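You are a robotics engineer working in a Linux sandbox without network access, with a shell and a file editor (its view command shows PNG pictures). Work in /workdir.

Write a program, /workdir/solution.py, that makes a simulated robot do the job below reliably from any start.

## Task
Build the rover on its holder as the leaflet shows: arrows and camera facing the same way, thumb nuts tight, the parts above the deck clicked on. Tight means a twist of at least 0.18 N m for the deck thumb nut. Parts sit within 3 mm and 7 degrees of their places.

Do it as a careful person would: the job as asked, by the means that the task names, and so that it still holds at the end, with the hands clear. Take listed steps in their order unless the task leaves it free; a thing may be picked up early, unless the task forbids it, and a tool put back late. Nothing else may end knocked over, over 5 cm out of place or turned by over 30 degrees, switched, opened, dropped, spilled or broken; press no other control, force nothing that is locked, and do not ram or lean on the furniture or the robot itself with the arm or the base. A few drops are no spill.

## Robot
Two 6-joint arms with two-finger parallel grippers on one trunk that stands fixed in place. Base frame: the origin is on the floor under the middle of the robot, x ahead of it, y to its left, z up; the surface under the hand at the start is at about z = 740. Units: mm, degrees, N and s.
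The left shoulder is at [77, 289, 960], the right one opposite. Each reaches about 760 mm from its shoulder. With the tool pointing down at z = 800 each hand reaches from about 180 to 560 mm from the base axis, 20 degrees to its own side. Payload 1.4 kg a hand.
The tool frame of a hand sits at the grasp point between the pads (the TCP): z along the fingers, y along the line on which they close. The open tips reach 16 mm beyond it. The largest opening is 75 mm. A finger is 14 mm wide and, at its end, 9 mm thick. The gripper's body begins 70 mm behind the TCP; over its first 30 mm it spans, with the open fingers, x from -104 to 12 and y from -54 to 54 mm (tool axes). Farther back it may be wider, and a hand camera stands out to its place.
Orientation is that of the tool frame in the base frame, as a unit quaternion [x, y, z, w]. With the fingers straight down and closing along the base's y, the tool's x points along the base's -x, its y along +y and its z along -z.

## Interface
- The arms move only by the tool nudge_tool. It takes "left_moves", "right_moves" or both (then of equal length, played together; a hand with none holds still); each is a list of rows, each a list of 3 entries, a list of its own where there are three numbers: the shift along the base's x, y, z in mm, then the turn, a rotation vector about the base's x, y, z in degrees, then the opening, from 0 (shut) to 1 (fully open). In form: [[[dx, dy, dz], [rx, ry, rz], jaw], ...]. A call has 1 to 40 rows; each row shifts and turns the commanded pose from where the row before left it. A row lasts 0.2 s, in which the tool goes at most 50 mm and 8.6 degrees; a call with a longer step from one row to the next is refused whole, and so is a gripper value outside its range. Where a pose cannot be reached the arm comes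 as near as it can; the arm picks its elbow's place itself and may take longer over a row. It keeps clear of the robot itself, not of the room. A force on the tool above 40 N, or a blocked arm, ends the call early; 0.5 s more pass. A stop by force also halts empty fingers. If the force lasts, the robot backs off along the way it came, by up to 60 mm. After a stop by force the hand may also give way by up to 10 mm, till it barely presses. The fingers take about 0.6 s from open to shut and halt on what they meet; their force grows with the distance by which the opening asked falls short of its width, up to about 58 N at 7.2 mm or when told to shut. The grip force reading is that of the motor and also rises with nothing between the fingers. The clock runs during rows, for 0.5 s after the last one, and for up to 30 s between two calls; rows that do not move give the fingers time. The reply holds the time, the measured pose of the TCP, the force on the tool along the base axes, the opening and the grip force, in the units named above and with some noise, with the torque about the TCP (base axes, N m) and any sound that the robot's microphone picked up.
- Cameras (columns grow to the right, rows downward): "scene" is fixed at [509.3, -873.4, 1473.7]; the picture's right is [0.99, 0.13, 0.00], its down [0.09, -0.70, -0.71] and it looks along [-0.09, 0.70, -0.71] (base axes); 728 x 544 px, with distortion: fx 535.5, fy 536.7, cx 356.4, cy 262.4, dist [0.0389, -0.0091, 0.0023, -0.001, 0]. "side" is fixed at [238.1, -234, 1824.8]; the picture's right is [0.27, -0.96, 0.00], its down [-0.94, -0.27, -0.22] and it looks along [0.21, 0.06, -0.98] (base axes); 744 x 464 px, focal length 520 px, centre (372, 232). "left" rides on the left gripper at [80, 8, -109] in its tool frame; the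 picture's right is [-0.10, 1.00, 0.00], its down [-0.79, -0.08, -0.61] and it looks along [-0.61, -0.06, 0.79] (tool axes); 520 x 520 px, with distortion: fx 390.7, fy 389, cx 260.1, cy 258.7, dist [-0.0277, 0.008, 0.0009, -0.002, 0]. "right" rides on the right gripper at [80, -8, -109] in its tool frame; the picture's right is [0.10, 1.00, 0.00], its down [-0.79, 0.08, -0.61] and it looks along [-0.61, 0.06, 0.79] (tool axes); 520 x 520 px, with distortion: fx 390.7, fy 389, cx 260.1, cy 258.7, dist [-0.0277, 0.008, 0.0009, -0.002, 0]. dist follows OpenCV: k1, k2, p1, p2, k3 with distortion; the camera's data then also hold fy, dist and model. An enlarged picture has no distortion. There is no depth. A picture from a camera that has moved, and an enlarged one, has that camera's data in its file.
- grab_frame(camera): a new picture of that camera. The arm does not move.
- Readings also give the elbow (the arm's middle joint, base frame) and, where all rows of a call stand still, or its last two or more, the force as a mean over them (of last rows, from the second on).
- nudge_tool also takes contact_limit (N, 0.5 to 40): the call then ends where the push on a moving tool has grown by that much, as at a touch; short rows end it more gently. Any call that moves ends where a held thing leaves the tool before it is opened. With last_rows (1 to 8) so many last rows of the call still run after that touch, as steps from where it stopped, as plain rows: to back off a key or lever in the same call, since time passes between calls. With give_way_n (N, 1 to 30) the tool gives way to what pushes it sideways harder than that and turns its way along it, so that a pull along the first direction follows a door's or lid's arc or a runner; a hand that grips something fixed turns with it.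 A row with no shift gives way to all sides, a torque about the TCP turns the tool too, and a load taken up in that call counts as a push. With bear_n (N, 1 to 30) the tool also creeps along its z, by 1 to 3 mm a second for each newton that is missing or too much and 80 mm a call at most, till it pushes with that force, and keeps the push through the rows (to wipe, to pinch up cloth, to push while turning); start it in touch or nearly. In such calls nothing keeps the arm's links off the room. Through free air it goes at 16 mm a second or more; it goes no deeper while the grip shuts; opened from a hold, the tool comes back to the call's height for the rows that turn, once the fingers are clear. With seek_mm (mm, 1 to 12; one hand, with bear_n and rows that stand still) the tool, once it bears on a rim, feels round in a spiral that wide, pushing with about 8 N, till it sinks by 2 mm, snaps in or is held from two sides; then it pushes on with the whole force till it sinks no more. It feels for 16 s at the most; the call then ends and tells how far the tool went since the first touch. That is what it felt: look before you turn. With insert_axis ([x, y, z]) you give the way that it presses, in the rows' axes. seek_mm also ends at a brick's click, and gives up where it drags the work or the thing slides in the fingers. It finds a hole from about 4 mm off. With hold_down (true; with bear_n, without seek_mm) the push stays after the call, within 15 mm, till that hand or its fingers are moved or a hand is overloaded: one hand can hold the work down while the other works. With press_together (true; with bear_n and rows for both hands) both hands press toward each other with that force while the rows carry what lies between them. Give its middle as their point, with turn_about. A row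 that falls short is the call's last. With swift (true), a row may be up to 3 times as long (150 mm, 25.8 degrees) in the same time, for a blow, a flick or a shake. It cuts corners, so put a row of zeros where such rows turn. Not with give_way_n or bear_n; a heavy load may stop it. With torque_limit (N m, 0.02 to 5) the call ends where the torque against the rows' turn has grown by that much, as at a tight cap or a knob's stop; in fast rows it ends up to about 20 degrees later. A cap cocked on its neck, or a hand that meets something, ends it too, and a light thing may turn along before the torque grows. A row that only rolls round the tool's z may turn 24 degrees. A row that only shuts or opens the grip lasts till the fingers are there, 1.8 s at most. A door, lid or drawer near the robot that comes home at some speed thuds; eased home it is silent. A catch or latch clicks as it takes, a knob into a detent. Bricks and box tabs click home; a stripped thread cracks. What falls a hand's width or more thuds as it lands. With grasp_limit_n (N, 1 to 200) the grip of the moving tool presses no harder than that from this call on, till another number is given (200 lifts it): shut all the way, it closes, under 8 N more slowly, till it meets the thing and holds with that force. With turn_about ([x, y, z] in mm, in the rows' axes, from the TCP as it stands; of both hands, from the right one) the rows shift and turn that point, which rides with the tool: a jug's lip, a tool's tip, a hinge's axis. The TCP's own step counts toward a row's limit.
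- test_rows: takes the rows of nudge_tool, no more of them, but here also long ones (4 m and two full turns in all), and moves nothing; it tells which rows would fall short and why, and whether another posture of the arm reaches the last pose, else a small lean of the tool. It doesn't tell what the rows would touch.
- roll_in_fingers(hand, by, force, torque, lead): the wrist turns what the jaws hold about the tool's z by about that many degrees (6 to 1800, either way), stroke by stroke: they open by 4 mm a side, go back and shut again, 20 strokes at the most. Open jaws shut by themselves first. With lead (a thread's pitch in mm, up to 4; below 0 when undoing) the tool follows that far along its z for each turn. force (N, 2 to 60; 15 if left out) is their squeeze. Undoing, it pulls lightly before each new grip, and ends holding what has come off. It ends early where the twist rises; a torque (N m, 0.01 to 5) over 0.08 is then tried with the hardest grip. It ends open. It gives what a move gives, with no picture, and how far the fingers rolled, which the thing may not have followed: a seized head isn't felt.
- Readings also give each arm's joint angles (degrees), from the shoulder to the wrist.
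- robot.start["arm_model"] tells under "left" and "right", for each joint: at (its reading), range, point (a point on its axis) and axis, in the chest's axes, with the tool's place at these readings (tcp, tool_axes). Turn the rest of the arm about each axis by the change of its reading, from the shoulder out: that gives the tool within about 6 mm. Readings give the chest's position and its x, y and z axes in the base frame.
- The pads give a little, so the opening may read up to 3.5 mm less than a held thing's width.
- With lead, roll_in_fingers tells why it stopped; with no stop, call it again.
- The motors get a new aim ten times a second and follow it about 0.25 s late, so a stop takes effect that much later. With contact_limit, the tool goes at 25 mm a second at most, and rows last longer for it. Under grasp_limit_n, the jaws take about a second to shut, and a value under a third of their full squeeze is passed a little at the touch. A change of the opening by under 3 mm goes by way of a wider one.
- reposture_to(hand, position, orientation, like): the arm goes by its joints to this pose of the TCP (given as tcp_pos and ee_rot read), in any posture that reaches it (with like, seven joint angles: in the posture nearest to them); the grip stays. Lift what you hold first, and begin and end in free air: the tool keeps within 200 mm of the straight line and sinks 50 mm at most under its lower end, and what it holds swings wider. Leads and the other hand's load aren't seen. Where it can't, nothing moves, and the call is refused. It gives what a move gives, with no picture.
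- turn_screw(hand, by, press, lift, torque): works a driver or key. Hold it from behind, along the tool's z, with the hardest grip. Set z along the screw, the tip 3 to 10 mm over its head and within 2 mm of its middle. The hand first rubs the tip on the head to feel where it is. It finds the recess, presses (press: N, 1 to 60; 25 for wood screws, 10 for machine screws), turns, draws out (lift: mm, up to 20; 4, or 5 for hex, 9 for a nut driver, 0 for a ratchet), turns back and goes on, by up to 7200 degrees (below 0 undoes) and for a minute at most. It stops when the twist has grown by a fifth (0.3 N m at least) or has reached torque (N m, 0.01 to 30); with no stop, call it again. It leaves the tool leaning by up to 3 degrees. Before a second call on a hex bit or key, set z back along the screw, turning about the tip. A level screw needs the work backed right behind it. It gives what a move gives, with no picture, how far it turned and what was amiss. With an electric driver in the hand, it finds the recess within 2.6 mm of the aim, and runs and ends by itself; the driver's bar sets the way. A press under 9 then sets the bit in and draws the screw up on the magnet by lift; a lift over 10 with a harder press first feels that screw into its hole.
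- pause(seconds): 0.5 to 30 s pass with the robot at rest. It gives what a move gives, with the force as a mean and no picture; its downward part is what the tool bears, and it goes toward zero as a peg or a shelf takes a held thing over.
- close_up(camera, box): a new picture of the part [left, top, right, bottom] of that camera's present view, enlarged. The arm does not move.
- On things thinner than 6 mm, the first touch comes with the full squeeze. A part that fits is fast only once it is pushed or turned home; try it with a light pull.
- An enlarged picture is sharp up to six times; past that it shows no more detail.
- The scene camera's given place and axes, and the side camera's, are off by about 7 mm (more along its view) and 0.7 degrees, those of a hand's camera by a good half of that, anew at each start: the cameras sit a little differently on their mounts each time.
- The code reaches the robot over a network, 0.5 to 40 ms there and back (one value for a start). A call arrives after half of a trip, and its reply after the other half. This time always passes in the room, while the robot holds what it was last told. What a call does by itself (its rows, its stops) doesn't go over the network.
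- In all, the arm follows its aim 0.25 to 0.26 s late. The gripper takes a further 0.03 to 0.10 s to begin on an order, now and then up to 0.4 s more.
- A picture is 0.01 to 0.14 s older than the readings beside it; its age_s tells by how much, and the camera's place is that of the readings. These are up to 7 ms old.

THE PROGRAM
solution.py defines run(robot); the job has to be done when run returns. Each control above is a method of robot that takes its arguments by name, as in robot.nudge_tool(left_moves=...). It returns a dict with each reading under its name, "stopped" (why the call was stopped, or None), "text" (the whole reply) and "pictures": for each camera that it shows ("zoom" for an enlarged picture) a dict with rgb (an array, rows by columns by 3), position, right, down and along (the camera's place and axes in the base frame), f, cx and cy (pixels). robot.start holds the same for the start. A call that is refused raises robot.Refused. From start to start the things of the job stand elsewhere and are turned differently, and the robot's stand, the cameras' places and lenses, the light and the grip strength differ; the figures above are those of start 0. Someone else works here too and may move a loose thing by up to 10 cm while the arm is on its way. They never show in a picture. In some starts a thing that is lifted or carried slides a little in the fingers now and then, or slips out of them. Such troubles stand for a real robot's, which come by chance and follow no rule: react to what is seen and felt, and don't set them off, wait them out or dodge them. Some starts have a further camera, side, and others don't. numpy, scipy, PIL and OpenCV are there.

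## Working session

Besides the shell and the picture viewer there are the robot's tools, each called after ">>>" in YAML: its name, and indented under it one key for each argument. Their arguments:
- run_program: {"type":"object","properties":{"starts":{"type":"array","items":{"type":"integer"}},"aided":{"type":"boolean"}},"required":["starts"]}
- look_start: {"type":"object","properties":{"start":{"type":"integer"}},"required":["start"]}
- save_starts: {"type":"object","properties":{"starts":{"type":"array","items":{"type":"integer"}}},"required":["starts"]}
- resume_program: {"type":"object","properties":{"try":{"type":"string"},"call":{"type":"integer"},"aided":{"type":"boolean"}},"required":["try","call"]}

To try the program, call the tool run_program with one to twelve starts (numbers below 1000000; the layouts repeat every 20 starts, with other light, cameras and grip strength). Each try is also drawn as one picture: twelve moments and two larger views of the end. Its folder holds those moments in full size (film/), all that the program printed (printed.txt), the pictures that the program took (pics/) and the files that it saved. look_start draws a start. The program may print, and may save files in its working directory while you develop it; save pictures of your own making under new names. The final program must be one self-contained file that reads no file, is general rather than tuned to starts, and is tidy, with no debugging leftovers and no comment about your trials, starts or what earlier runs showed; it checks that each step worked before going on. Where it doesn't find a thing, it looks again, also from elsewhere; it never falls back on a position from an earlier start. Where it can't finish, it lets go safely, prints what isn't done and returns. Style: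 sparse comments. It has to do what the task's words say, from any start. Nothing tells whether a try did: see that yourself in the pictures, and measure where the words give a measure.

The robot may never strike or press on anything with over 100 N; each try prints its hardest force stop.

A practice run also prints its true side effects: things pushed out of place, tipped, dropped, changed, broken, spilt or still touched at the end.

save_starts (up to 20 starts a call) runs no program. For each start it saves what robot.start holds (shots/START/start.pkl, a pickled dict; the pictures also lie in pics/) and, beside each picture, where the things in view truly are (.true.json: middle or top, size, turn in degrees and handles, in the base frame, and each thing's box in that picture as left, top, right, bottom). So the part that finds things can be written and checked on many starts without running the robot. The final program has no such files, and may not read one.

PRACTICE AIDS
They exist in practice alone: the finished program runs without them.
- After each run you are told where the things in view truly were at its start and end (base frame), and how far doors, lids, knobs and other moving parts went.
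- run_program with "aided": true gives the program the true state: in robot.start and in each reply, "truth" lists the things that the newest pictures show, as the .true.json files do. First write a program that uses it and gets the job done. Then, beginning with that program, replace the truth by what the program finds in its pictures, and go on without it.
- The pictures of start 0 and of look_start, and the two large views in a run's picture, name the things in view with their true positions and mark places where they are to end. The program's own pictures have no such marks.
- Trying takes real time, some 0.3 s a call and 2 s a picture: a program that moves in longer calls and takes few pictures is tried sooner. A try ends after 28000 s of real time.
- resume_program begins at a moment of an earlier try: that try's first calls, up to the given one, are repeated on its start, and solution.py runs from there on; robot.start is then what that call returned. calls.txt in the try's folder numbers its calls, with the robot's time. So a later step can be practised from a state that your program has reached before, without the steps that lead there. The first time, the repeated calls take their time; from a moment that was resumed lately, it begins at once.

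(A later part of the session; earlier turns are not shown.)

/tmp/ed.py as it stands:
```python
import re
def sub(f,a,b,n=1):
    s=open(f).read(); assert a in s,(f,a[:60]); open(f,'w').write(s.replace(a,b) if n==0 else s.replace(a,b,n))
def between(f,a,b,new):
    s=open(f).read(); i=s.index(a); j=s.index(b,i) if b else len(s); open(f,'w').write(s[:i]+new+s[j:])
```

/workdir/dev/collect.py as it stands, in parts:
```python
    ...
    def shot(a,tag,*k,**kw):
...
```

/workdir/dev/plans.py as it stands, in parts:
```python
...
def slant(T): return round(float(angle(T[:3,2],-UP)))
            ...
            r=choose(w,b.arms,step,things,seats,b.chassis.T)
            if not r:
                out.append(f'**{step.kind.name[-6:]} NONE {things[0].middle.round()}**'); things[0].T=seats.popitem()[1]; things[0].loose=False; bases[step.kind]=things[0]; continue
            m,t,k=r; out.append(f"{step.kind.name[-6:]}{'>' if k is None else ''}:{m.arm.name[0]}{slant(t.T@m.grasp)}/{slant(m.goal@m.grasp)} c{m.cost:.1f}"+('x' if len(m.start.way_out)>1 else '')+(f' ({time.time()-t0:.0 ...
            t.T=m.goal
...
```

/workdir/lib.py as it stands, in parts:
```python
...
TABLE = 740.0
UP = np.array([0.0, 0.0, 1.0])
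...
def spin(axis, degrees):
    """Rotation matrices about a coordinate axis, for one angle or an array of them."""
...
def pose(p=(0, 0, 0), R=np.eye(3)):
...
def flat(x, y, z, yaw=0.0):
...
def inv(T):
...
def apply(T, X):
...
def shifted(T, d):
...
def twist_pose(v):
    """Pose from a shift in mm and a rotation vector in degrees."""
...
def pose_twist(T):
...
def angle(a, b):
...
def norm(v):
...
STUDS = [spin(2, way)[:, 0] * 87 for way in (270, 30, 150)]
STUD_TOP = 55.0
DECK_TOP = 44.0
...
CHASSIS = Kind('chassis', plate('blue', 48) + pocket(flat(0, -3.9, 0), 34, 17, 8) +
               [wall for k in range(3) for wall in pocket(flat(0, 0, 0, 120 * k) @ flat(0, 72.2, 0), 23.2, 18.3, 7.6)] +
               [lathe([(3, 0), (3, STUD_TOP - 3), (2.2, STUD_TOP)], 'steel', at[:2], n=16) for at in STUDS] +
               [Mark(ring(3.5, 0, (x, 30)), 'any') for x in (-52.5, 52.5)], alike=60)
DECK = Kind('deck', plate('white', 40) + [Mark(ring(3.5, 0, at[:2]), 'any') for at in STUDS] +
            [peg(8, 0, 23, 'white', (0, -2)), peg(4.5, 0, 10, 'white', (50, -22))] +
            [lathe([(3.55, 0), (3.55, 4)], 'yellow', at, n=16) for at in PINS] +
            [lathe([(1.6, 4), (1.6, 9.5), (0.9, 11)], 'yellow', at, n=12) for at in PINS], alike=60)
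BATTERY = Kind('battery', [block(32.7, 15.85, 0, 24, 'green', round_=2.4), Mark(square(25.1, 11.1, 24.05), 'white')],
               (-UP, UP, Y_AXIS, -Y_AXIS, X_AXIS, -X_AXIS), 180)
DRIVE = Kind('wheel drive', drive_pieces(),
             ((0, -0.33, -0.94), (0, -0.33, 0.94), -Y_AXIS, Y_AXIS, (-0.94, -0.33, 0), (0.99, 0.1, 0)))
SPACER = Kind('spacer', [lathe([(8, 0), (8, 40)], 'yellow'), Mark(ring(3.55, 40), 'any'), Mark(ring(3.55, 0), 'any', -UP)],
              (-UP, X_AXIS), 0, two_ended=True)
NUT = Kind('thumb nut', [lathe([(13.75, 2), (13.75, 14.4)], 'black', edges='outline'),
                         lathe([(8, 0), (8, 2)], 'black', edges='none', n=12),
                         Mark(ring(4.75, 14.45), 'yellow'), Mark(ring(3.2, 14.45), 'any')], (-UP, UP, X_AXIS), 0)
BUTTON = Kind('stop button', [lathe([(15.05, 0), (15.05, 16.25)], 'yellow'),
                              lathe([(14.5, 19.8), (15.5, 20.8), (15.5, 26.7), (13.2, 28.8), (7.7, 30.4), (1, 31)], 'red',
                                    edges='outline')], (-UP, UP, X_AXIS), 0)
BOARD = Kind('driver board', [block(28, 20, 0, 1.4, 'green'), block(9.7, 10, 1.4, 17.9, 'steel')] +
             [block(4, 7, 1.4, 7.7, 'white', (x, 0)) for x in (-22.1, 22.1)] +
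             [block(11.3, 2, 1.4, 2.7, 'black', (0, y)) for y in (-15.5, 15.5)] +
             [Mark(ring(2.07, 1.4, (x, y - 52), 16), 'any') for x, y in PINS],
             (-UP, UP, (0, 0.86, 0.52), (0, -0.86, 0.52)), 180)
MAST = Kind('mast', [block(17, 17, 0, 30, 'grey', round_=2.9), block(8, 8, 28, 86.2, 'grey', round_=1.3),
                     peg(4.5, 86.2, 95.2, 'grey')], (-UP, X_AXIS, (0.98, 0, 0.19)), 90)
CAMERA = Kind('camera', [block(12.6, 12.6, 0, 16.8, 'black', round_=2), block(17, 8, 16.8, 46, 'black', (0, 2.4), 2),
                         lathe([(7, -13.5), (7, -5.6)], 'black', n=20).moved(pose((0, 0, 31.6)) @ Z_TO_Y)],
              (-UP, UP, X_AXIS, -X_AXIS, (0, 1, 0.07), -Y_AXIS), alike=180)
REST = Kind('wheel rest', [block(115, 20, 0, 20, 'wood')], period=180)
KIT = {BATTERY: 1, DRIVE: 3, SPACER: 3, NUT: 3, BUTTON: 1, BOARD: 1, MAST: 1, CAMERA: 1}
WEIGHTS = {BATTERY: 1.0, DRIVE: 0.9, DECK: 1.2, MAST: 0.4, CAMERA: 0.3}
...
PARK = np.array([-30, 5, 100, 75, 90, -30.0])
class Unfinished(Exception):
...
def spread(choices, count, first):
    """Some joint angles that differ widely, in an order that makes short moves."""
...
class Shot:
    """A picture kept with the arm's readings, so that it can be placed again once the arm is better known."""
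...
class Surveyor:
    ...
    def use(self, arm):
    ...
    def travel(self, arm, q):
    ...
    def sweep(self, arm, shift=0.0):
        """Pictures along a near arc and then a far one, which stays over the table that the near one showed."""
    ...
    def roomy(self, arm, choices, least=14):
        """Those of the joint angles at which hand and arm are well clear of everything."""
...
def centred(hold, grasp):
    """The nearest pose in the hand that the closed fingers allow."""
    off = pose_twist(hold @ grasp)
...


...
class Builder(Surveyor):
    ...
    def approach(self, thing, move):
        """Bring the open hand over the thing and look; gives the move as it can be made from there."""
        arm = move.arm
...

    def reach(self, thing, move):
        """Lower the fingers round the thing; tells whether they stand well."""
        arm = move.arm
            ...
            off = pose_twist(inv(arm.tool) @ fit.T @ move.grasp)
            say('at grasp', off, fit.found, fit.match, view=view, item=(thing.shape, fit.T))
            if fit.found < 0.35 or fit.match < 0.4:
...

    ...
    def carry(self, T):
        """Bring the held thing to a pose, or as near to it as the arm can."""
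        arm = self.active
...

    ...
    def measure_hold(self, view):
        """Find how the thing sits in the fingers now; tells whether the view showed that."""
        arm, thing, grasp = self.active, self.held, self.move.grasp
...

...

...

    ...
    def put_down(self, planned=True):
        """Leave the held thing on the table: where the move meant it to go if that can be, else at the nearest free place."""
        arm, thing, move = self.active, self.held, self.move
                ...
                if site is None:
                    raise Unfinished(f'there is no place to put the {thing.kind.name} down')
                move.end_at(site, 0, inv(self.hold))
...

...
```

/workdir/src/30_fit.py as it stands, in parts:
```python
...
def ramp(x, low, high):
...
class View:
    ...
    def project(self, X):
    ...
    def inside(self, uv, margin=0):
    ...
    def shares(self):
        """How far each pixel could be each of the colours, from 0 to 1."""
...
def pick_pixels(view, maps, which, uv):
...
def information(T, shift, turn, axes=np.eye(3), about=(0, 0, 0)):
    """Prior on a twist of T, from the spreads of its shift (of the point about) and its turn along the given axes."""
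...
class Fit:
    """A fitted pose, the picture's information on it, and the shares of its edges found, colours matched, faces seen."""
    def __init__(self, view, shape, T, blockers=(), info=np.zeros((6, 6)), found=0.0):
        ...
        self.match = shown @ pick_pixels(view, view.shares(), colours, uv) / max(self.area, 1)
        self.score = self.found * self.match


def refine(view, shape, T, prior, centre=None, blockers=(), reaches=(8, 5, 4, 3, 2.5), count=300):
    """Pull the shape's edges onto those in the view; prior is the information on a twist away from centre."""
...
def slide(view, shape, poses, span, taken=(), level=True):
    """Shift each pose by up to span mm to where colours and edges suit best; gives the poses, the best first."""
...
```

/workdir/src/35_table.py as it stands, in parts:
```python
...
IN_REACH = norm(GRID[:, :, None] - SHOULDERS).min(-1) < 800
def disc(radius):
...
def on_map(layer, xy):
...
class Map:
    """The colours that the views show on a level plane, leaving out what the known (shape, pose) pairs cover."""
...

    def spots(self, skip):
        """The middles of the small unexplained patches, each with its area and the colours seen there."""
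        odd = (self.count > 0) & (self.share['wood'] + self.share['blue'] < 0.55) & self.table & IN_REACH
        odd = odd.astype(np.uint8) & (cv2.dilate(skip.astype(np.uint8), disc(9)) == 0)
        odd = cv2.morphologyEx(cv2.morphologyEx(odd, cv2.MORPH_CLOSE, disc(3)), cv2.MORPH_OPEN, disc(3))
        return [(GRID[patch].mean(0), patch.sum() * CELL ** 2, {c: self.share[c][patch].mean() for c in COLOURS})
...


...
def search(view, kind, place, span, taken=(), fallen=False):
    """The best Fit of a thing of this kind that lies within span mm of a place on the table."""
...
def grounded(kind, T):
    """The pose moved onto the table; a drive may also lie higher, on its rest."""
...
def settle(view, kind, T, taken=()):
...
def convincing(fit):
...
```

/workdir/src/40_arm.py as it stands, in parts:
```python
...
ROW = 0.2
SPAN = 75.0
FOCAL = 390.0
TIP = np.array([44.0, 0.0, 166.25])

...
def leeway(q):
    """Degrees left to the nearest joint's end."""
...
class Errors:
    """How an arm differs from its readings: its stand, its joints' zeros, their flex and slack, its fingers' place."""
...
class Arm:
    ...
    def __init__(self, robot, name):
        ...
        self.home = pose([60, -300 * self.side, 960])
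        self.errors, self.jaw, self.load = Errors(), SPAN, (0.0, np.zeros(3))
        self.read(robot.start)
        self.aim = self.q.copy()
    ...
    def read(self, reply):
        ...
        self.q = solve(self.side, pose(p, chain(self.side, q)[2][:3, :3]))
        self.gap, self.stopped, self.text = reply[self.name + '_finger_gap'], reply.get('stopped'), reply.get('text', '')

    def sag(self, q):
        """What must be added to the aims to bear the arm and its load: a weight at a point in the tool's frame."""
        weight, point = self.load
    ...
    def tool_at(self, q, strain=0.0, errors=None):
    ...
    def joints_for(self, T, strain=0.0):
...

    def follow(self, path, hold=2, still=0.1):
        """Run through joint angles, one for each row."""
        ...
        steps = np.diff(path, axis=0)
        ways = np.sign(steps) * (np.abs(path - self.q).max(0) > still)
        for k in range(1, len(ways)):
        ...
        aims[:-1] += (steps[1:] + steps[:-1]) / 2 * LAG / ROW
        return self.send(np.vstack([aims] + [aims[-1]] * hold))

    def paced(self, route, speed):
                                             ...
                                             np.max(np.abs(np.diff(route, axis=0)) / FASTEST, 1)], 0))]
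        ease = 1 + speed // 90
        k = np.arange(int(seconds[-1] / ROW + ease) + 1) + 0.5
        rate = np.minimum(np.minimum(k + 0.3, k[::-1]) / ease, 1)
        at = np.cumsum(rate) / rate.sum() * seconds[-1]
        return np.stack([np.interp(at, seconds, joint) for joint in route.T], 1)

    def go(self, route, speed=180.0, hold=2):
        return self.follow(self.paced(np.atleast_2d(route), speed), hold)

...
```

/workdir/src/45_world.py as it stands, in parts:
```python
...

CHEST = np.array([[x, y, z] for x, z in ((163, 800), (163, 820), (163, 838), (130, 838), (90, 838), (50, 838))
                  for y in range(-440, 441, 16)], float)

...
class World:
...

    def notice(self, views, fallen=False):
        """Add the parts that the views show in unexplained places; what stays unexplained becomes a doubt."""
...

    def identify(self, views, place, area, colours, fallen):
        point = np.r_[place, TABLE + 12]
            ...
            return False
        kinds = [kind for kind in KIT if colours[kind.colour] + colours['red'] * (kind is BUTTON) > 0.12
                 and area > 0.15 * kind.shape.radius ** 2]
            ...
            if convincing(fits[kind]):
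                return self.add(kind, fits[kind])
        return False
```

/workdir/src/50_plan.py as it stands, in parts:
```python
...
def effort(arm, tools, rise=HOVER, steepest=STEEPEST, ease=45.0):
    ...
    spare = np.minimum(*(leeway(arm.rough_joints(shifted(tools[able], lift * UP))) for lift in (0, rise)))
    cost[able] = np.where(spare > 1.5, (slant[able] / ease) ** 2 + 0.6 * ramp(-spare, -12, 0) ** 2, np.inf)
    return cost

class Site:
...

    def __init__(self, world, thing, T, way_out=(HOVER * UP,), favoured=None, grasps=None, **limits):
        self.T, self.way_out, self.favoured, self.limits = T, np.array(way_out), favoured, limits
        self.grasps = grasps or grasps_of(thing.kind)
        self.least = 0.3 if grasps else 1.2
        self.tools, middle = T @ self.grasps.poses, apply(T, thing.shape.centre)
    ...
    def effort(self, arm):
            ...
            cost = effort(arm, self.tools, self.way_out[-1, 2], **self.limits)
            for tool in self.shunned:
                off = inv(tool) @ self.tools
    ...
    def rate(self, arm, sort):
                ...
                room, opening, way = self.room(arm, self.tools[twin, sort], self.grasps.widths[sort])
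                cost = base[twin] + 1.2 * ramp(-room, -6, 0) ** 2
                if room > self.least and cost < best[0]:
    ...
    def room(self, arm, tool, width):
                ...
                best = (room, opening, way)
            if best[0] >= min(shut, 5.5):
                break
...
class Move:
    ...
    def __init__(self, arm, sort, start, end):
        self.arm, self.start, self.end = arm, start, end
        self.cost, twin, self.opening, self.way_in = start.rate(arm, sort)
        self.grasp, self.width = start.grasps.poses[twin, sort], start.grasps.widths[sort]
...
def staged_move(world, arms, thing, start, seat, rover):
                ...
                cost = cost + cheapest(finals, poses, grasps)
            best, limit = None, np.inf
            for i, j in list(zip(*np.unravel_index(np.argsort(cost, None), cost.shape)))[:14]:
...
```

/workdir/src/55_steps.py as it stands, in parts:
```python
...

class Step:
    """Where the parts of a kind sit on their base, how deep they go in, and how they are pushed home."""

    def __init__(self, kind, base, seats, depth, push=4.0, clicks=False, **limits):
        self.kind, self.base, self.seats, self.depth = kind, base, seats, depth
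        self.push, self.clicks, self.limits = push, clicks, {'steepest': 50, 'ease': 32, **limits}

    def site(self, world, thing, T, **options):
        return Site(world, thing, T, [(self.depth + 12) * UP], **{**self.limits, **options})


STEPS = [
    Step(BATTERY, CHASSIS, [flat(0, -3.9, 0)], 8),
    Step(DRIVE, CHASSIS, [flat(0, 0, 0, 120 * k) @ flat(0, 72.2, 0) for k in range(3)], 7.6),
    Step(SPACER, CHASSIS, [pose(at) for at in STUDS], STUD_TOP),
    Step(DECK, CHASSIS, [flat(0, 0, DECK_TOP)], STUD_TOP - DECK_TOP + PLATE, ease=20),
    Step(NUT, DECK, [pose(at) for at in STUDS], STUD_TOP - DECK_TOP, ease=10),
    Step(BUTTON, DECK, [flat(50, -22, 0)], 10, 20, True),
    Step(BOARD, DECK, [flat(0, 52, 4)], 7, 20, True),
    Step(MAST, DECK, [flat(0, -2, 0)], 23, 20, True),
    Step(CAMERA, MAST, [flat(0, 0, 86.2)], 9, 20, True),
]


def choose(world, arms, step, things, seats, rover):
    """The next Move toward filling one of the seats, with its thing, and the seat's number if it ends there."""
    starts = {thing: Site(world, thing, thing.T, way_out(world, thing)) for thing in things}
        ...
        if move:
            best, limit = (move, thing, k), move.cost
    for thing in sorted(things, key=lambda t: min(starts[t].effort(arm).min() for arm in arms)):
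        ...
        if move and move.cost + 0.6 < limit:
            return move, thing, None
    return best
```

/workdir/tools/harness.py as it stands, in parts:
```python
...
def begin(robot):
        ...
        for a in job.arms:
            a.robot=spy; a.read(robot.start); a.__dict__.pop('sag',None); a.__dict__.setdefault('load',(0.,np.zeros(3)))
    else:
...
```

```bash
cd /workdir && cat > /tmp/e1.py <<'EOF'
from ed import *
# arm
sub('src/40_arm.py','''        ease = 1 + speed // 90
        k = np.arange(int(seconds[-1] / ROW + ease) + 1) + 0.5
        rate = np.minimum(np.minimum(k + 0.3, k[::-1]) / ease, 1)
''','''        rise, fall = 1 + speed // 90, min(speed / 16, 4)
        k = np.arange(int(seconds[-1] / ROW + (rise + fall) / 2) + 1) + 0.5
        rate = np.minimum(np.minimum((k + 0.3) / rise, k[::-1] / fall), 1)
''')
sub('src/40_arm.py',"def follow(self, path, hold=2, still=0.1):","def follow(self, path, hold=2, **options):")
sub('src/40_arm.py',"max(0) > still)","max(0) > 0.1)")
sub('src/40_arm.py',"[aims[-1]] * hold))","[aims[-1]] * hold), **options)")
sub('src/40_arm.py','''    def go(self, route, speed=180.0, hold=2):
        return self.follow(self.paced(np.atleast_2d(route), speed), hold)''','''    def go(self, route, speed=180.0, hold=2, **options):
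        return self.follow(self.paced(np.atleast_2d(route), speed), hold, **options)''')
sub('src/40_arm.py',"        self.errors, self.jaw, self.load = Errors(), SPAN, (0.0, np.zeros(3))\n","        self.errors, self.jaw, self.load, self.sounds = Errors(), SPAN, NO_LOAD, ''\n")
sub('src/40_arm.py',"TIP = np","NO_LOAD = (0.0, np.zeros(3))\nTIP = np")
sub('src/40_arm.py',"reply.get('text', '')\n","reply.get('text', '')\n        self.torque = np.array(reply[self.name + '_wrist_torque'])\n        self.sounds += ' '.join(line for line in self.text.splitlines() if line.startswith('heard'))\n")
sub('tools/harness.py',"a.robot=spy; a.read","a.robot=spy; a.sounds=''; a.read")
# world
sub('src/45_world.py',"((163, 800), (163, 820), (163, 838), (130, 838), (90, 838), (50, 838))\n                  for y in range(-440, 441, 16)]","((174, 795), (174, 815), (172, 832), (165, 846), (130, 848), (90, 848), (50, 848))\n                  for y in range(-450, 451, 12)]")
between('src/45_world.py',"    def notice(self","    def identify(",'''    def loose(self, kind):
        return [t for t in self.things if t.kind is kind and t.loose]

    def refit(self, view, thing, span):
        """Correct a thing's pose if the view shows it within span mm of where it was; gives the Fit."""
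        others = self.bodies(thing.middle, 110, [thing])
        fit = settle(view, thing.kind, slide(view, thing.shape, [grounded(thing.kind, thing.T)], span, others)[0], others)
        say('refit', thing.kind.name, pose_twist(inv(thing.T) @ fit.T), fit.found, fit.match, fit.seen, view=view, item=(thing.shape, fit.T))
        if convincing(fit):
            thing.T, thing.trust = fit.T, fit.score
        return fit

    def review(self, view, things):
        """Correct the things that the view shows, and forget those in whose place it shows the bare table."""
        for thing in things:
            if view.inside(view.project(thing.middle), 10) and not convincing(self.refit(view, thing, 10)):
                fit = Fit(view, thing.shape, thing.T, self.bodies(thing.middle, 110, [thing]))
                if thing.loose and fit.seen > 0.6 and fit.wooden > 0.7:
                    say('gone', thing.kind.name, thing.middle)
                    self.things.remove(thing)

    def notice(self, views, kinds=KIT, fallen=False):
        """Add the parts that the views show in unexplained places; what stays unexplained becomes a doubt."""
        doubts = []
        for _ in range(2):
            earlier, doubts = doubts, []
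            table = Map(views, self.bodies(), TABLE + 12)
            for spot in table.spots(self.open_table > 12):
                if any(norm(spot[0] - other[0]) < 3 for other in earlier) or not self.identify(views, kinds, *spot, fallen):
                    doubts.append(spot)
        self.doubts = [spot for spot in self.doubts if not on_map(table.count, spot[0])] + doubts

''')
sub('src/45_world.py',"def identify(self, views, place,","def identify(self, views, kinds, place,")
sub('src/45_world.py',"kinds = [kind for kind in KIT if","kinds = [kind for kind in kinds if")
sub('src/45_world.py',"                return self.add(kind, fits[kind])","                say('noticed', kind.name, fits[kind].T[:3, 3], fits[kind].T[2, :3], fits[kind].found, fits[kind].match, view=view, item=(kind.shape, fits[kind].T))\n                return self.add(kind, fits[kind])")
sub('src/35_table.py','''    def spots(self, skip):''','''    def spots(self, within):''')
sub('src/35_table.py','''< 0.55) & self.table & IN_REACH
        odd = odd.astype(np.uint8) & (cv2.dilate(skip.astype(np.uint8), disc(9)) == 0)
''','''< 0.55) & within & IN_REACH
        odd = odd.astype(np.uint8)
''')
sub('src/30_fit.py',"        self.score = self.found * self.match\n","        self.wooden = shown @ pick_pixels(view, view.shares(), 0, uv) / max(self.area, 1)\n        self.score = self.found * self.match\n")
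# plan
sub('src/50_plan.py',"    cost[able] = np.where(spare > 1.5, (slant[able] / ease) ** 2 + 0.6 * ramp(-spare, -12, 0) ** 2, np.inf)\n","""    blind = tools[able][:, 0] @ [56, 0, -76, 1] < 185
    cost[able] = np.where(spare > 1.5, (slant[able] / ease) ** 2 + 0.6 * ramp(-spare, -12, 0) ** 2 + blind, np.inf)
""")
sub('src/50_plan.py',"favoured=None, grasps=None, **limits):\n        self.T, self.way_out, self.favoured, self.limits = T, np.array(way_out), favoured, limits\n","favoured=None, grasps=None, turning=False, **limits):\n        self.thing, self.T, self.way_out = thing, T, np.array(way_out)\n        self.favoured, self.turning, self.limits = favoured, turning, limits\n")
sub('src/50_plan.py',"            for tool in self.shunned:","""            if self.turning:
                ahead = np.cumprod([np.roll(cost < np.inf, k, 0) for k in range(17)], 0).sum(0)
                cost += np.where(ahead > 3, 1.6 * ramp(-ahead, -17, -3) ** 2, np.inf)
            for tool in self.shunned:""")
sub('src/50_plan.py',"self.least = 0.3 if grasps else 1.2","self.least = 0.3 if grasps else 1.5")
sub('src/50_plan.py',"1.2 * ramp(-room, -6, 0) ** 2","1.5 * ramp(-room, -8, 0) ** 2")
sub('src/50_plan.py',"min(shut, 5.5)","min(shut, 6.5)")
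sub('src/50_plan.py',"        self.arm, self.start, self.end = arm, start, end\n","        self.arm, self.thing, self.start, self.end = arm, start.thing, start, end\n")
between('src/55_steps.py',"class Step:","def choose",'''class Step:
    """Where the parts of a kind sit on their base, how deep they go in, and below what height they are surely in."""

    def __init__(self, kind, base, seats, depth, entered, **limits):
        self.kind, self.base, self.seats, self.depth, self.entered = kind, base, seats, depth, entered
        self.hover, self.limits = depth + 22, {'steepest': 50, 'ease': 32, **limits}

    def site(self, world, thing, T, **options):
        return Site(world, thing, T, [(self.depth + 12) * UP], **self.limits, **options)


STEPS = [
    Step(BATTERY, CHASSIS, [flat(0, -3.9, 0)], 8, 4.2),
    Step(DRIVE, CHASSIS, [flat(0, 0, 0, 120 * k) @ flat(0, 72.2, 0) for k in range(3)], 7.6, 4),
    Step(SPACER, CHASSIS, [pose(at) for at in STUDS], STUD_TOP, STUD_TOP - 5.5),
    Step(DECK, CHASSIS, [flat(0, 0, DECK_TOP)], 15, 10, ease=20),
    Step(NUT, DECK, [pose(at) for at in STUDS], 11, 8.8, ease=10, turning=True),
    Step(BUTTON, DECK, [flat(50, -22, 0)], 10, 8, ease=15, turning=True),
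    Step(BOARD, DECK, [flat(0, 52, 4)], 7, 3.2),
    Step(MAST, DECK, [flat(0, -2, 0)], 23, 18),
    Step(CAMERA, MAST, [flat(0, 0, 86.2)], 9, 5),
]


''')
sub('src/55_steps.py','''with its thing, and the seat's number if it ends there."""''','''and the seat's number if it ends there."""''')
sub('src/55_steps.py',"best, limit = None, np.inf","best, limit = (None, None), np.inf")
sub('src/55_steps.py',"(move, thing, k), move.cost","(move, k), move.cost")
sub('src/55_steps.py',"return move, thing, None","return move, None")
sub('dev/plans.py',"if not r:","if not r[0]:")
sub('dev/plans.py',"m,t,k=r;","m,k=r; t=m.thing;")
EOF
./py /tmp/e1.py
cat > src/65_seek.py <<'EOF'
# ---------------------------------------------------------------- finding things again

class Lost(Exception):
    """A part is not where it was thought to be; it is the Thing as last known."""


class Seeker(Surveyor):
    def look(self, arm, point=None, radius=None):
        return Shot(arm, point, radius).view()

    def peer(self, point, distance, count):
        """Views of a point from some different sides."""
        for arm in sorted(self.arms, key=lambda a: norm(a.home[:3, 3] - point) - 150 * (a is self.active)):
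            choices = arm.vantages(point, distance, slants=(10, 25, 40, 52), rise=13)
            choices = choices[arm.tool_at(choices)[:, 2, 3] > TABLE + 0.4 * distance]
            if len(choices) and len(choices := self.roomy(arm, choices)):
                for q in spread(choices, count, arm.q):
                    self.travel(arm, q)
                    yield self.look(arm)
                return

    def lose(self, thing):
        self.world.things.remove(thing)
        return Lost(thing)

    def locate(self, arm, thing):
        """Look at a thing and at its neighbours."""
        world, view = self.world, self.look(arm)
        world.review(view, [t for t in world.near(thing.middle, 70, [thing]) if t.loose or t.kind is REST])
        if not convincing(world.refit(view, thing, 16)):
            fit = search(view, thing.kind, thing.middle, 30, world.bodies(thing.middle, 130, [thing]), fallen=True)
            say('search', fit.found, fit.match, fit.seen, view=view, item=(thing.shape, fit.T))
            if not convincing(fit):
                raise self.lose(thing)
            thing.T = fit.T
        world.notice([view])

    def hunting_views(self, kind, last):
        """Views of ever less likely places for a missing part."""
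        if last is not None:
            yield from self.peer(np.r_[last[:2], TABLE], 340, 3)
        for shift in (-10, 8):
            doubts = [spot for spot in self.world.doubts if spot[2][kind.colour] > 0.12]
            for place, _, _ in sorted(doubts, key=lambda spot: -spot[2][kind.colour])[:5]:
                yield from self.peer(np.r_[place, TABLE], 240, 1)
            for arm in self.arms:
                yield from (shot.view() for shot in self.sweep(arm, shift))
            for way in range(shift, 360 + shift, 60):
                yield from self.peer(apply(self.chassis.T, spin(2, way) @ [110, 0, -28]), 280, 1)

    def hunt(self, kind, count, last=None):
        """Look round until so many loose parts of the kind are known; tells whether they are."""
        world, views = self.world, []
        for view in self.hunting_views(kind, last):
            views.append(view)
            say('hunt', kind.name, view=view)
            world.review(view, [t for t in world.near(view.T[:3, 3], 400) if t.loose])
            if kind is DECK:
                world.find_plate(views[-3:], DECK)
            else:
                world.notice([view], [kind], fallen=True)
            if len(world.loose(kind)) >= count:
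                return True
        return False


EOF
cat > src/70_skills.py <<'EOF'
# ---------------------------------------------------------------- taking and leaving things

def centred(hold, grasp):
    """The nearest pose in the hand that the closed fingers allow."""
    off = pose_twist(hold @ grasp)
    return twist_pose(off * [1, 0, 1, 0, 1, 0]) @ inv(grasp)


def close(A, B, shift, turn):
    off = pose_twist(inv(A) @ B)
    return norm(off[:3]) < shift and norm(off[3:]) < turn


class Handler(Seeker):
    def approach(self, move):
        """Bring the open hand over the thing and look; gives the move as it can be made from there."""
        arm, thing = move.arm, move.thing
        self.use(arm)
        for _ in range(3):
            above = shifted(thing.T @ move.grasp, move.way_in + 22 * UP)
            arm.jaw = min(move.opening + 10, SPAN)
            if not self.travel(arm, arm.nearest_joints(above[None])[0]):
                break
            self.locate(arm, thing)
            move = best_move([arm], Site(self.world, thing, thing.T, way_out(self.world, thing), above), move.end)
            if move is None or close(above, shifted(thing.T @ move.grasp, move.way_in + 22 * UP), 22, 18):
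                return move
        thing.failures.append(thing.T @ move.grasp)
        return None

    def reach(self, move):
        """Lower the fingers round the thing; tells whether they stand well."""
        arm, thing = move.arm, move.thing
        arm.jaw = move.opening
        arm.glide([shifted(thing.T @ move.grasp, share * move.way_in) for share in (1, 0.7, 0.35)], 50)
        for tolerance in (0, 1, 1.3, 1.8):
            view, others = self.look(arm), self.world.bodies(thing.middle, 110, [thing])
            prior = information(thing.T, (2, 2, 1), (1, 1, 2), about=thing.shape.centre)
            fit = refine(view, thing.shape, thing.T, prior, blockers=others, reaches=(12, 8, 5, 4, 3, 2.5))
            off = pose_twist(inv(arm.tool) @ fit.T @ move.grasp)
            say('at grasp', off, fit.found, fit.match, view=view, item=(thing.shape, fit.T))
            if fit.found < 0.35 or fit.match < 0.4 or arm.stopped or tolerance and off[2] > 7:
                return False
            thing.T = fit.T
            if np.all(np.abs(off) < tolerance * np.array([2, 2.2, 2, 2.5, 4, 2.5])):
                return True
            arm.glide([thing.T @ move.grasp], 25)
        return False

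    def take(self, move):
        """Pick the thing up; tells whether the hand has it."""
        move = self.approach(move)
        if move is None:
            return False
        arm, thing = move.arm, move.thing
        if self.reach(move):
            self.hold = centred(inv(arm.tool) @ thing.T, move.grasp)
            arm.set_jaw(0)
            say('closed', arm.gap - move.width)
            if -4.5 < arm.gap - move.width < 3:
                self.held, self.move = thing, move
                arm.load = (WEIGHTS.get(thing.kind, 0.15), apply(self.hold, thing.shape.centre))
                arm.glide([shifted(arm.tool, shift) for shift in move.start.way_out], hold=0)
                self.check_grip()
                return True
            arm.set_jaw(move.opening)
        thing.failures.append(thing.T @ move.grasp)
        arm.glide([shifted(arm.tool, move.way_in)])
        return False

    def check_grip(self):
        arm, thing = self.active, self.held
        thing.T = arm.tool @ self.hold
        if arm.gap < self.move.width - 7:
            self.held, arm.load = None, NO_LOAD
            raise self.lose(thing)

    def carry(self, T):
        """Bring the held thing to a pose, or as near to it as the arm can."""
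        arm = self.active
        self.travel(arm, arm.nearest_joints((T @ inv(self.hold))[None])[0])
        self.check_grip()

    def lower(self, goal, heights, speed):
        """Move the held thing straight through some heights over its goal; gives its offset from that."""
        self.active.glide([shifted(goal, z * UP) @ inv(self.hold) for z in heights], speed, point=goal[:3, 3])
        self.check_grip()
        off = np.r_[self.held.T[:3, 3] - goal[:3, 3], pose_twist(inv(goal) @ self.held.T)[3:]]
        say('   at', off)
        return off

    def measure_hold(self, view):
        """Find how the thing sits in the fingers now; tells whether the view showed that."""
        arm, thing, grasp = self.active, self.held, self.move.grasp
        tool, others = arm.tool, self.world.bodies(thing.middle, 60, [thing])

        def pulled(hold):
            T = tool @ centred(hold, grasp)
            prior = information(T, (3, 0.6, 3), (0.8, 4, 0.8), tool[:3, :3], grasp[:3, 3])
            return refine(view, thing.shape, tool @ hold, prior, T, others, (10, 7, 5, 4, 3, 2.5))

        fit = pulled(self.hold)
        if fit.found < 0.62:
            turns = pose((0, 0, 9)) @ pose(R=spin(1, np.arange(-48, 49, 6))) @ pose((0, 0, -9))
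            poses = slide(view, thing.shape, tool @ turns @ self.hold, 14, level=False)[:4]
            other = max((pulled(inv(tool) @ T) for T in poses), key=lambda f: f.found)
            fit = other if other.found > max(fit.found + 0.08, 0.5) else fit
        say('hold', pose_twist(inv(tool) @ fit.T @ grasp), fit.found, fit.match, fit.seen, view=view, item=(thing.shape, fit.T))
        if fit.found > 0.35:
            self.hold, thing.T = inv(tool) @ fit.T, fit.T
        return fit.found > 0.35

    def as_held(self):
        """The grasp that the hand really has."""
        return Grasps(self.held.kind, [inv(self.hold)], [self.move.width], [0])

    def open_hand(self):
        arm = self.active
        arm.load = NO_LOAD
        arm.relax()
        arm.set_jaw(self.move.release)
        self.held = None

    def let_go(self):
        self.open_hand()
        self.active.glide([shifted(self.active.tool, self.move.way_back)])

    def put_down(self, planned=True):
        """Leave the held thing on the table: where the move meant it to go if that can be, else at the nearest free place."""
        arm, thing, move = self.active, self.held, self.move
        for _ in range(3):
            if not planned:
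                site = resting_site(self.world, arm, thing, self.chassis.T, self.as_held())
                if site is None:
                    raise Unfinished(f'there is no place to put the {thing.kind.name} down')
                move.end_at(site, 0, inv(self.hold))
            before = self.hold
            self.carry(shifted(move.goal, 30 * UP))
            self.measure_hold(self.look(arm))
            planned = close(before, self.hold, 6, 6)
            if planned:
                break
        self.lower(move.goal, (16, -5), 30)
        self.let_go()
        thing.T, thing.failures = pose(np.r_[thing.T[:2, 3], move.goal[2, 3]], move.goal[:3, :3]), []


EOF
cat > src/75_fit_in.py <<'EOF'
# ---------------------------------------------------------------- fitting parts

PROBES = [(0, 0)] * 3 + [radius * spin(2, way)[:2, 0] for radius, first in ((1.3, 0), (2.4, 45))
                         for way in first + np.array([0, 180, 90, 270])]
TIGHT = 0.3


class Fitter(Handler):
    def sight(self, view, base, goal):
        """The goal as this arm must reach for it, going by where the view shows its base."""
        others = self.world.bodies(base.middle, 60, [base])
        prior = information(base.T, (3, 3, 2), (0.4, 0.4, 0.6), about=apply(inv(base.T), goal[:3, 3]))
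        fit = refine(view, base.shape, base.T, prior, blockers=others, reaches=(12, 9, 6, 4, 3, 2.5), count=500)
        if fit.found < 0.45:
            T = slide(view, base.shape, [base.T], 9, others)[0]
            other = refine(view, base.shape, T, prior, base.T, others, (9, 6, 4, 3, 2.5), 500)
            fit = max(fit, other, key=lambda f: f.found)
        say('base', pose_twist(inv(goal) @ fit.T @ inv(base.T) @ goal), fit.found, fit.seen, view=view, item=(base.shape, fit.T))
        return fit.T @ inv(base.T) @ goal if fit.found > 0.3 else None

    def rehearse(self, step, base, move):
        """Sight the base from where the hand will hold a part that hides it."""
        arm = move.arm
        self.travel(arm, arm.nearest_joints(shifted(move.goal @ move.grasp, step.hover * UP)[None])[0])
        goal = self.sight(self.look(arm), base, move.goal)
        if goal is not None:
            move.end = step.site(self.world, move.thing, goal, favoured=goal @ move.grasp)

    def goal_in(self, view, base):
        return self.move.goal if self.held.kind is DECK else self.sight(view, base, self.move.goal)

    def line_up(self, step, base):
        """Hold the thing over its seat and measure both; gives the goal, or None if this grasp will not do."""
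        arm, thing, move = self.active, self.held, self.move
        for _ in range(3):
            if not close(thing.T, shifted(move.goal, step.hover * UP), 9, 4):
                self.carry(shifted(move.goal, step.hover * UP))
            view = self.look(arm)
            if not self.measure_hold(view):
                return None
            site = step.site(self.world, thing, move.end.T, favoured=move.goal @ inv(self.hold), grasps=self.as_held())
            if move.end_at(site, 0, inv(self.hold)) == np.inf:
                return None
            if close(thing.T, shifted(move.goal, step.hover * UP), 12, 9):
                return self.goal_in(view, base)
        return None

    def insert(self, step, base):
        """Put the held thing into its seat and make it fast; tells whether that worked."""
        arm, thing, bias = self.active, self.held, np.zeros(3)
        finish = {NUT: self.screw, BUTTON: self.twist_on}.get(step.kind, self.press_home)
        for probe in PROBES:
            goal = self.line_up(step, base)
            if goal is None:
                return False
            arm.sounds = ''
            off = self.lower(shifted(goal, np.r_[probe, 0] + bias), (step.depth + 10, step.depth - 8), 25)
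            if off[2] < step.entered and norm(off[:2] + probe + bias[:2]) < 4.5:
                if finish(step, base, pose(np.r_[thing.T[:2, 3], goal[2, 3]], goal[:3, :3])):
                    return True
                arm.relax()
            else:
                bias[:2] -= 0.4 * np.clip(off[:2] + bias[:2], -2, 2)
            self.lower(pose(np.r_[thing.T[:2, 3], goal[2, 3]], thing.T[:3, :3]), [step.hover], 60)
        return False

    def press_home(self, step, base, goal):
        """Guide the entered thing down and press it in; on the deck it must click and bear a light pull."""
        arm, thing = self.active, self.held
        for height in (step.depth - 22, -1):
            if -2 < height < thing.T[2, 3] - goal[2, 3] - 4:
                off = self.lower(goal, [height], 35)
                if off[2] > height + 5.5 or norm(off[:2]) > 4.5:
                    return False
        for force in (4,) if step.base is CHASSIS else (7, 11, 16):
            if 'snap' not in arm.sounds:
                arm.push(-force * UP, goal[:3, 3])
                self.check_grip()
        if not self.seated(base):
            return False
        return step.base is CHASSIS or self.bears_pull(goal)

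    def bears_pull(self, goal):
        arm = self.active
        arm.relax()
        before = arm.tool[2, 3]
        arm.glide([shifted(arm.tool, 7 * UP)], 20)
        self.check_grip()
        rise = arm.tool[2, 3] - before
        say('pull', rise, arm.sounds)
        arm.relax()
        return rise < 3.5

    def seated(self, base):
        view = self.look(self.active)
        self.measure_hold(view)
        goal = self.goal_in(view, base)
        off = pose_twist(inv(self.move.goal if goal is None else goal) @ self.held.T)
        say('seated', off)
        return norm(off[:2]) < 3.5 and off[2] < 3.2 and norm(off[3:5]) < 3.5

    def arc(self, goal, grasp):
        """Joint angles for the longest clockwise turn about the goal's axis, in steps of 3 degrees."""
        arm, site = self.active, self.move.end
        tools = goal @ pose(R=spin(2, np.arange(240, -241, -3.0))) @ grasp
        q = arm.joints_for(tools)
        room = hand_room(tools, self.move.width + 12, site.fine, site.coarse)
        ends = np.r_[-1, np.nonzero((leeway(q) < 3) | (room < min(1, room[80] - 0.5)))[0], len(q)]
        return q[ends[ends < 80].max() + 1:ends[ends > 80].min()]

    def ahead(self, arc):
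        """What is left of an arc."""
        return arc[np.argmin(np.abs(arc[:, 5] - self.active.q[5])) + 1:]

    def twist_on(self, step, base, goal):
        """Turn the button on its peg until its square socket drops over that."""
        for turn in range(0, 106, 7):
            aim = goal @ flat(0, 0, 0, -turn)
            if leeway(self.active.joints_for(aim @ inv(self.hold))) < 1:
                break
            if self.lower(aim, [1], 25)[2] < 3.2:
                return self.press_home(step, base, aim)
        return False

    def screw(self, step, base, goal):
        """Start the nut on its thread, then run it down stroke by stroke and tighten it."""
        arm, move = self.active, self.move
        arm.go(self.ahead(self.arc(shifted(goal, 2 * UP), inv(self.hold))), 100, torque_limit=0.15)
        self.check_grip()
        if not self.bears_pull(goal):
            return False
        self.held.T, turned = goal, 0
        arc = self.arc(shifted(goal, 2 * UP), move.grasp)
        while turned < 3600:
            self.open_hand()
            arm.go(arc[len(arc) - len(self.ahead(arc)) - 1::-1], 100)
            arm.set_jaw(0)
            say('regrip', arm.gap - move.width, turned, (arm.tool @ inv(move.grasp))[:3, 3] - goal[:3, 3])
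            if abs(arm.gap - move.width) > 5:
                raise self.lose(move.thing)
            turned += 3 * len(arc)
            while len(self.ahead(arc)) > 2 and not arm.go(self.ahead(arc), 100, torque_limit=0.15):
                if self.tighten(arc):
                    return True
        raise Unfinished('a thumb nut did not get tight')

    def tighten(self, arc):
        arm = self.active
        for n in range(40):
            if len(self.ahead(arc)) < 2:
                return False
            arm.follow(self.ahead(arc)[:1] if n == 0 else [aim], hold=3) if False else None
            aim = self.ahead(arc)[1]
            arm.follow([aim], hold=3)
            say('tighten', arm.q[5], arm.aim[5] - arm.q[5], 100 * arm.torque, arm.gap)
            if arm.torque[2] > TIGHT + 0.12:
                return True
        return False


EOF
cat > src/80_main.py <<'EOF'
# ---------------------------------------------------------------- the job

class Job(Fitter):
    def __init__(self, robot):
        super().__init__(robot)
        self.fitted = {}

    def base_of(self, step):
        return self.chassis if step.base is CHASSIS else self.fitted[step.base, 0]

    def open_seats(self, step):
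        return {k: self.base_of(step).T @ seat for k, seat in enumerate(step.seats) if (step.kind, k) not in self.fitted}

    def advance(self, step):
        """Fit one part, or at least bring it where it can be fitted from."""
        world, base, seats = self.world, self.base_of(step), self.open_seats(step)
        if not world.loose(step.kind) and not self.hunt(step.kind, 1):
            raise Unfinished(f'a {step.kind.name} was not found')
        move, k = choose(world, self.arms, step, world.loose(step.kind), seats, self.chassis.T)
        if move is None:
            raise Unfinished(f'a {step.kind.name} lies where no hand can take it')
        thing = move.thing
        say('==', step.kind.name, thing.middle, move.arm.name, 'seat', k, move.cost, angle((thing.T @ move.grasp)[:3, 2], -UP), angle((move.goal @ move.grasp)[:3, 2], -UP), self.arms[0].robot.t)
        if step.kind is DECK and k is not None:
            self.rehearse(step, base, move)
        if not self.take(move):
            return
        if k is not None and self.insert(step, base):
            self.let_go()
            thing.T, thing.loose, self.fitted[step.kind, k] = seats[k], False, thing
        else:
            self.put_down(planned=k is None)

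    def carry_out(self, step):
        for _ in range(8 + 6 * len(step.seats)):
            checkpoint(self, step)
            if not self.open_seats(step):
                return
            try:
                self.advance(step)
            except Lost as lost:
                say('LOST', step.kind.name, lost.args[0].middle)
                count = len(self.open_seats(step))
                if len(self.world.loose(step.kind)) < count:
                    self.hunt(step.kind, len(self.world.loose(step.kind)) + 1, lost.args[0].middle)
        raise Unfinished(f'the {step.kind.name} could not be fitted')

    def build(self):
        for step in STEPS:
            self.carry_out(step)
EOF
sed -i '/if False else None/d' src/75_fit_in.py
cat > solution.py <<'EOF'
import sys; sys.path[:0]=['/workdir','/workdir/tools']
from harness import *
def run(robot):
    try:
        job=begin(robot)
        if robot.start['time']>0:
            for a in job.arms: a.synchronise()
        job.build(); job.travel(job.active,PARK); print('DONE')
    except Unfinished as e: print('UNFINISHED',e)
    except Exception: print(traceback.format_exc()[-500:])
    finish()
EOF
cp solution.py /tmp/stub.py; ./py dev/stock.py 0 1 14 2>&1 | cut -c1-400 | grep -v "^0 noticed"; ./py dev/plans.py 1 14
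```

```text
0 16 [ 4.7 10.3] [] MISSED [] doubts 5
1 19 [ 5.7 15.4] ['driver board err [0.0, -3.0, -1.0, -0.0, 0.0, -1.0] 0.50'] MISSED [] doubts 9
14 22 [4.6 7.8] ['wheel drive err [0.0, 1.0, 12.0, -22.0, -33.0, 6.0] 0.73'] MISSED [] doubts 8
1 27 attery:r23/22 c1.3;  drive:l13/8 c0.5 (4s);  drive>:l20/19 c2.1;  drive:r19/0 c0.9;  drive>:l20/19 c1.8;  drive:r12/8 c0.6; spacer:r1/0 c0.2 (7s); spacer:r8/7 c0.3; spacer:l22/23 c1.0; deck:r1/0 c0.4; mb nut:r0/0 c0.4; mb nut>:l0/0 c1.0; mb nut:r0/0 c0.4; mb nut>:r37/38 c4.1 (5s); mb nut:r8/8 c1.1; button:r8/7 c0.8;  board:r22/22 c1.5; mast:r15/15 c0.4; camera>:r45/45 c3.0; camera:r7/7 c0.1
14 15 attery:r31/30 c2.1;  drive:l15/15 c0.8;  drive:r27/7 c1.3;  drive>:l24/55 c5.5;  drive:r4/15 c1.1; spacer:r1/0 c0.2 (5s); spacer:l14/15 c0.8; spacer>:l38/38 c1.9; spacer:r0/0 c0.2; deck:r1/0 c0.4; mb nut:r0/0 c0.4; mb nut:r0/0 c0.4; **mb nut NONE [287. -99. 747.]**; button:r8/7 c0.8;  board:r0/0 c0.5; mast>:r45/45 c2.3; mast:r0/0 c0.0; camera>:r45/45 c2.3; camera:r0/0 c0.0
```

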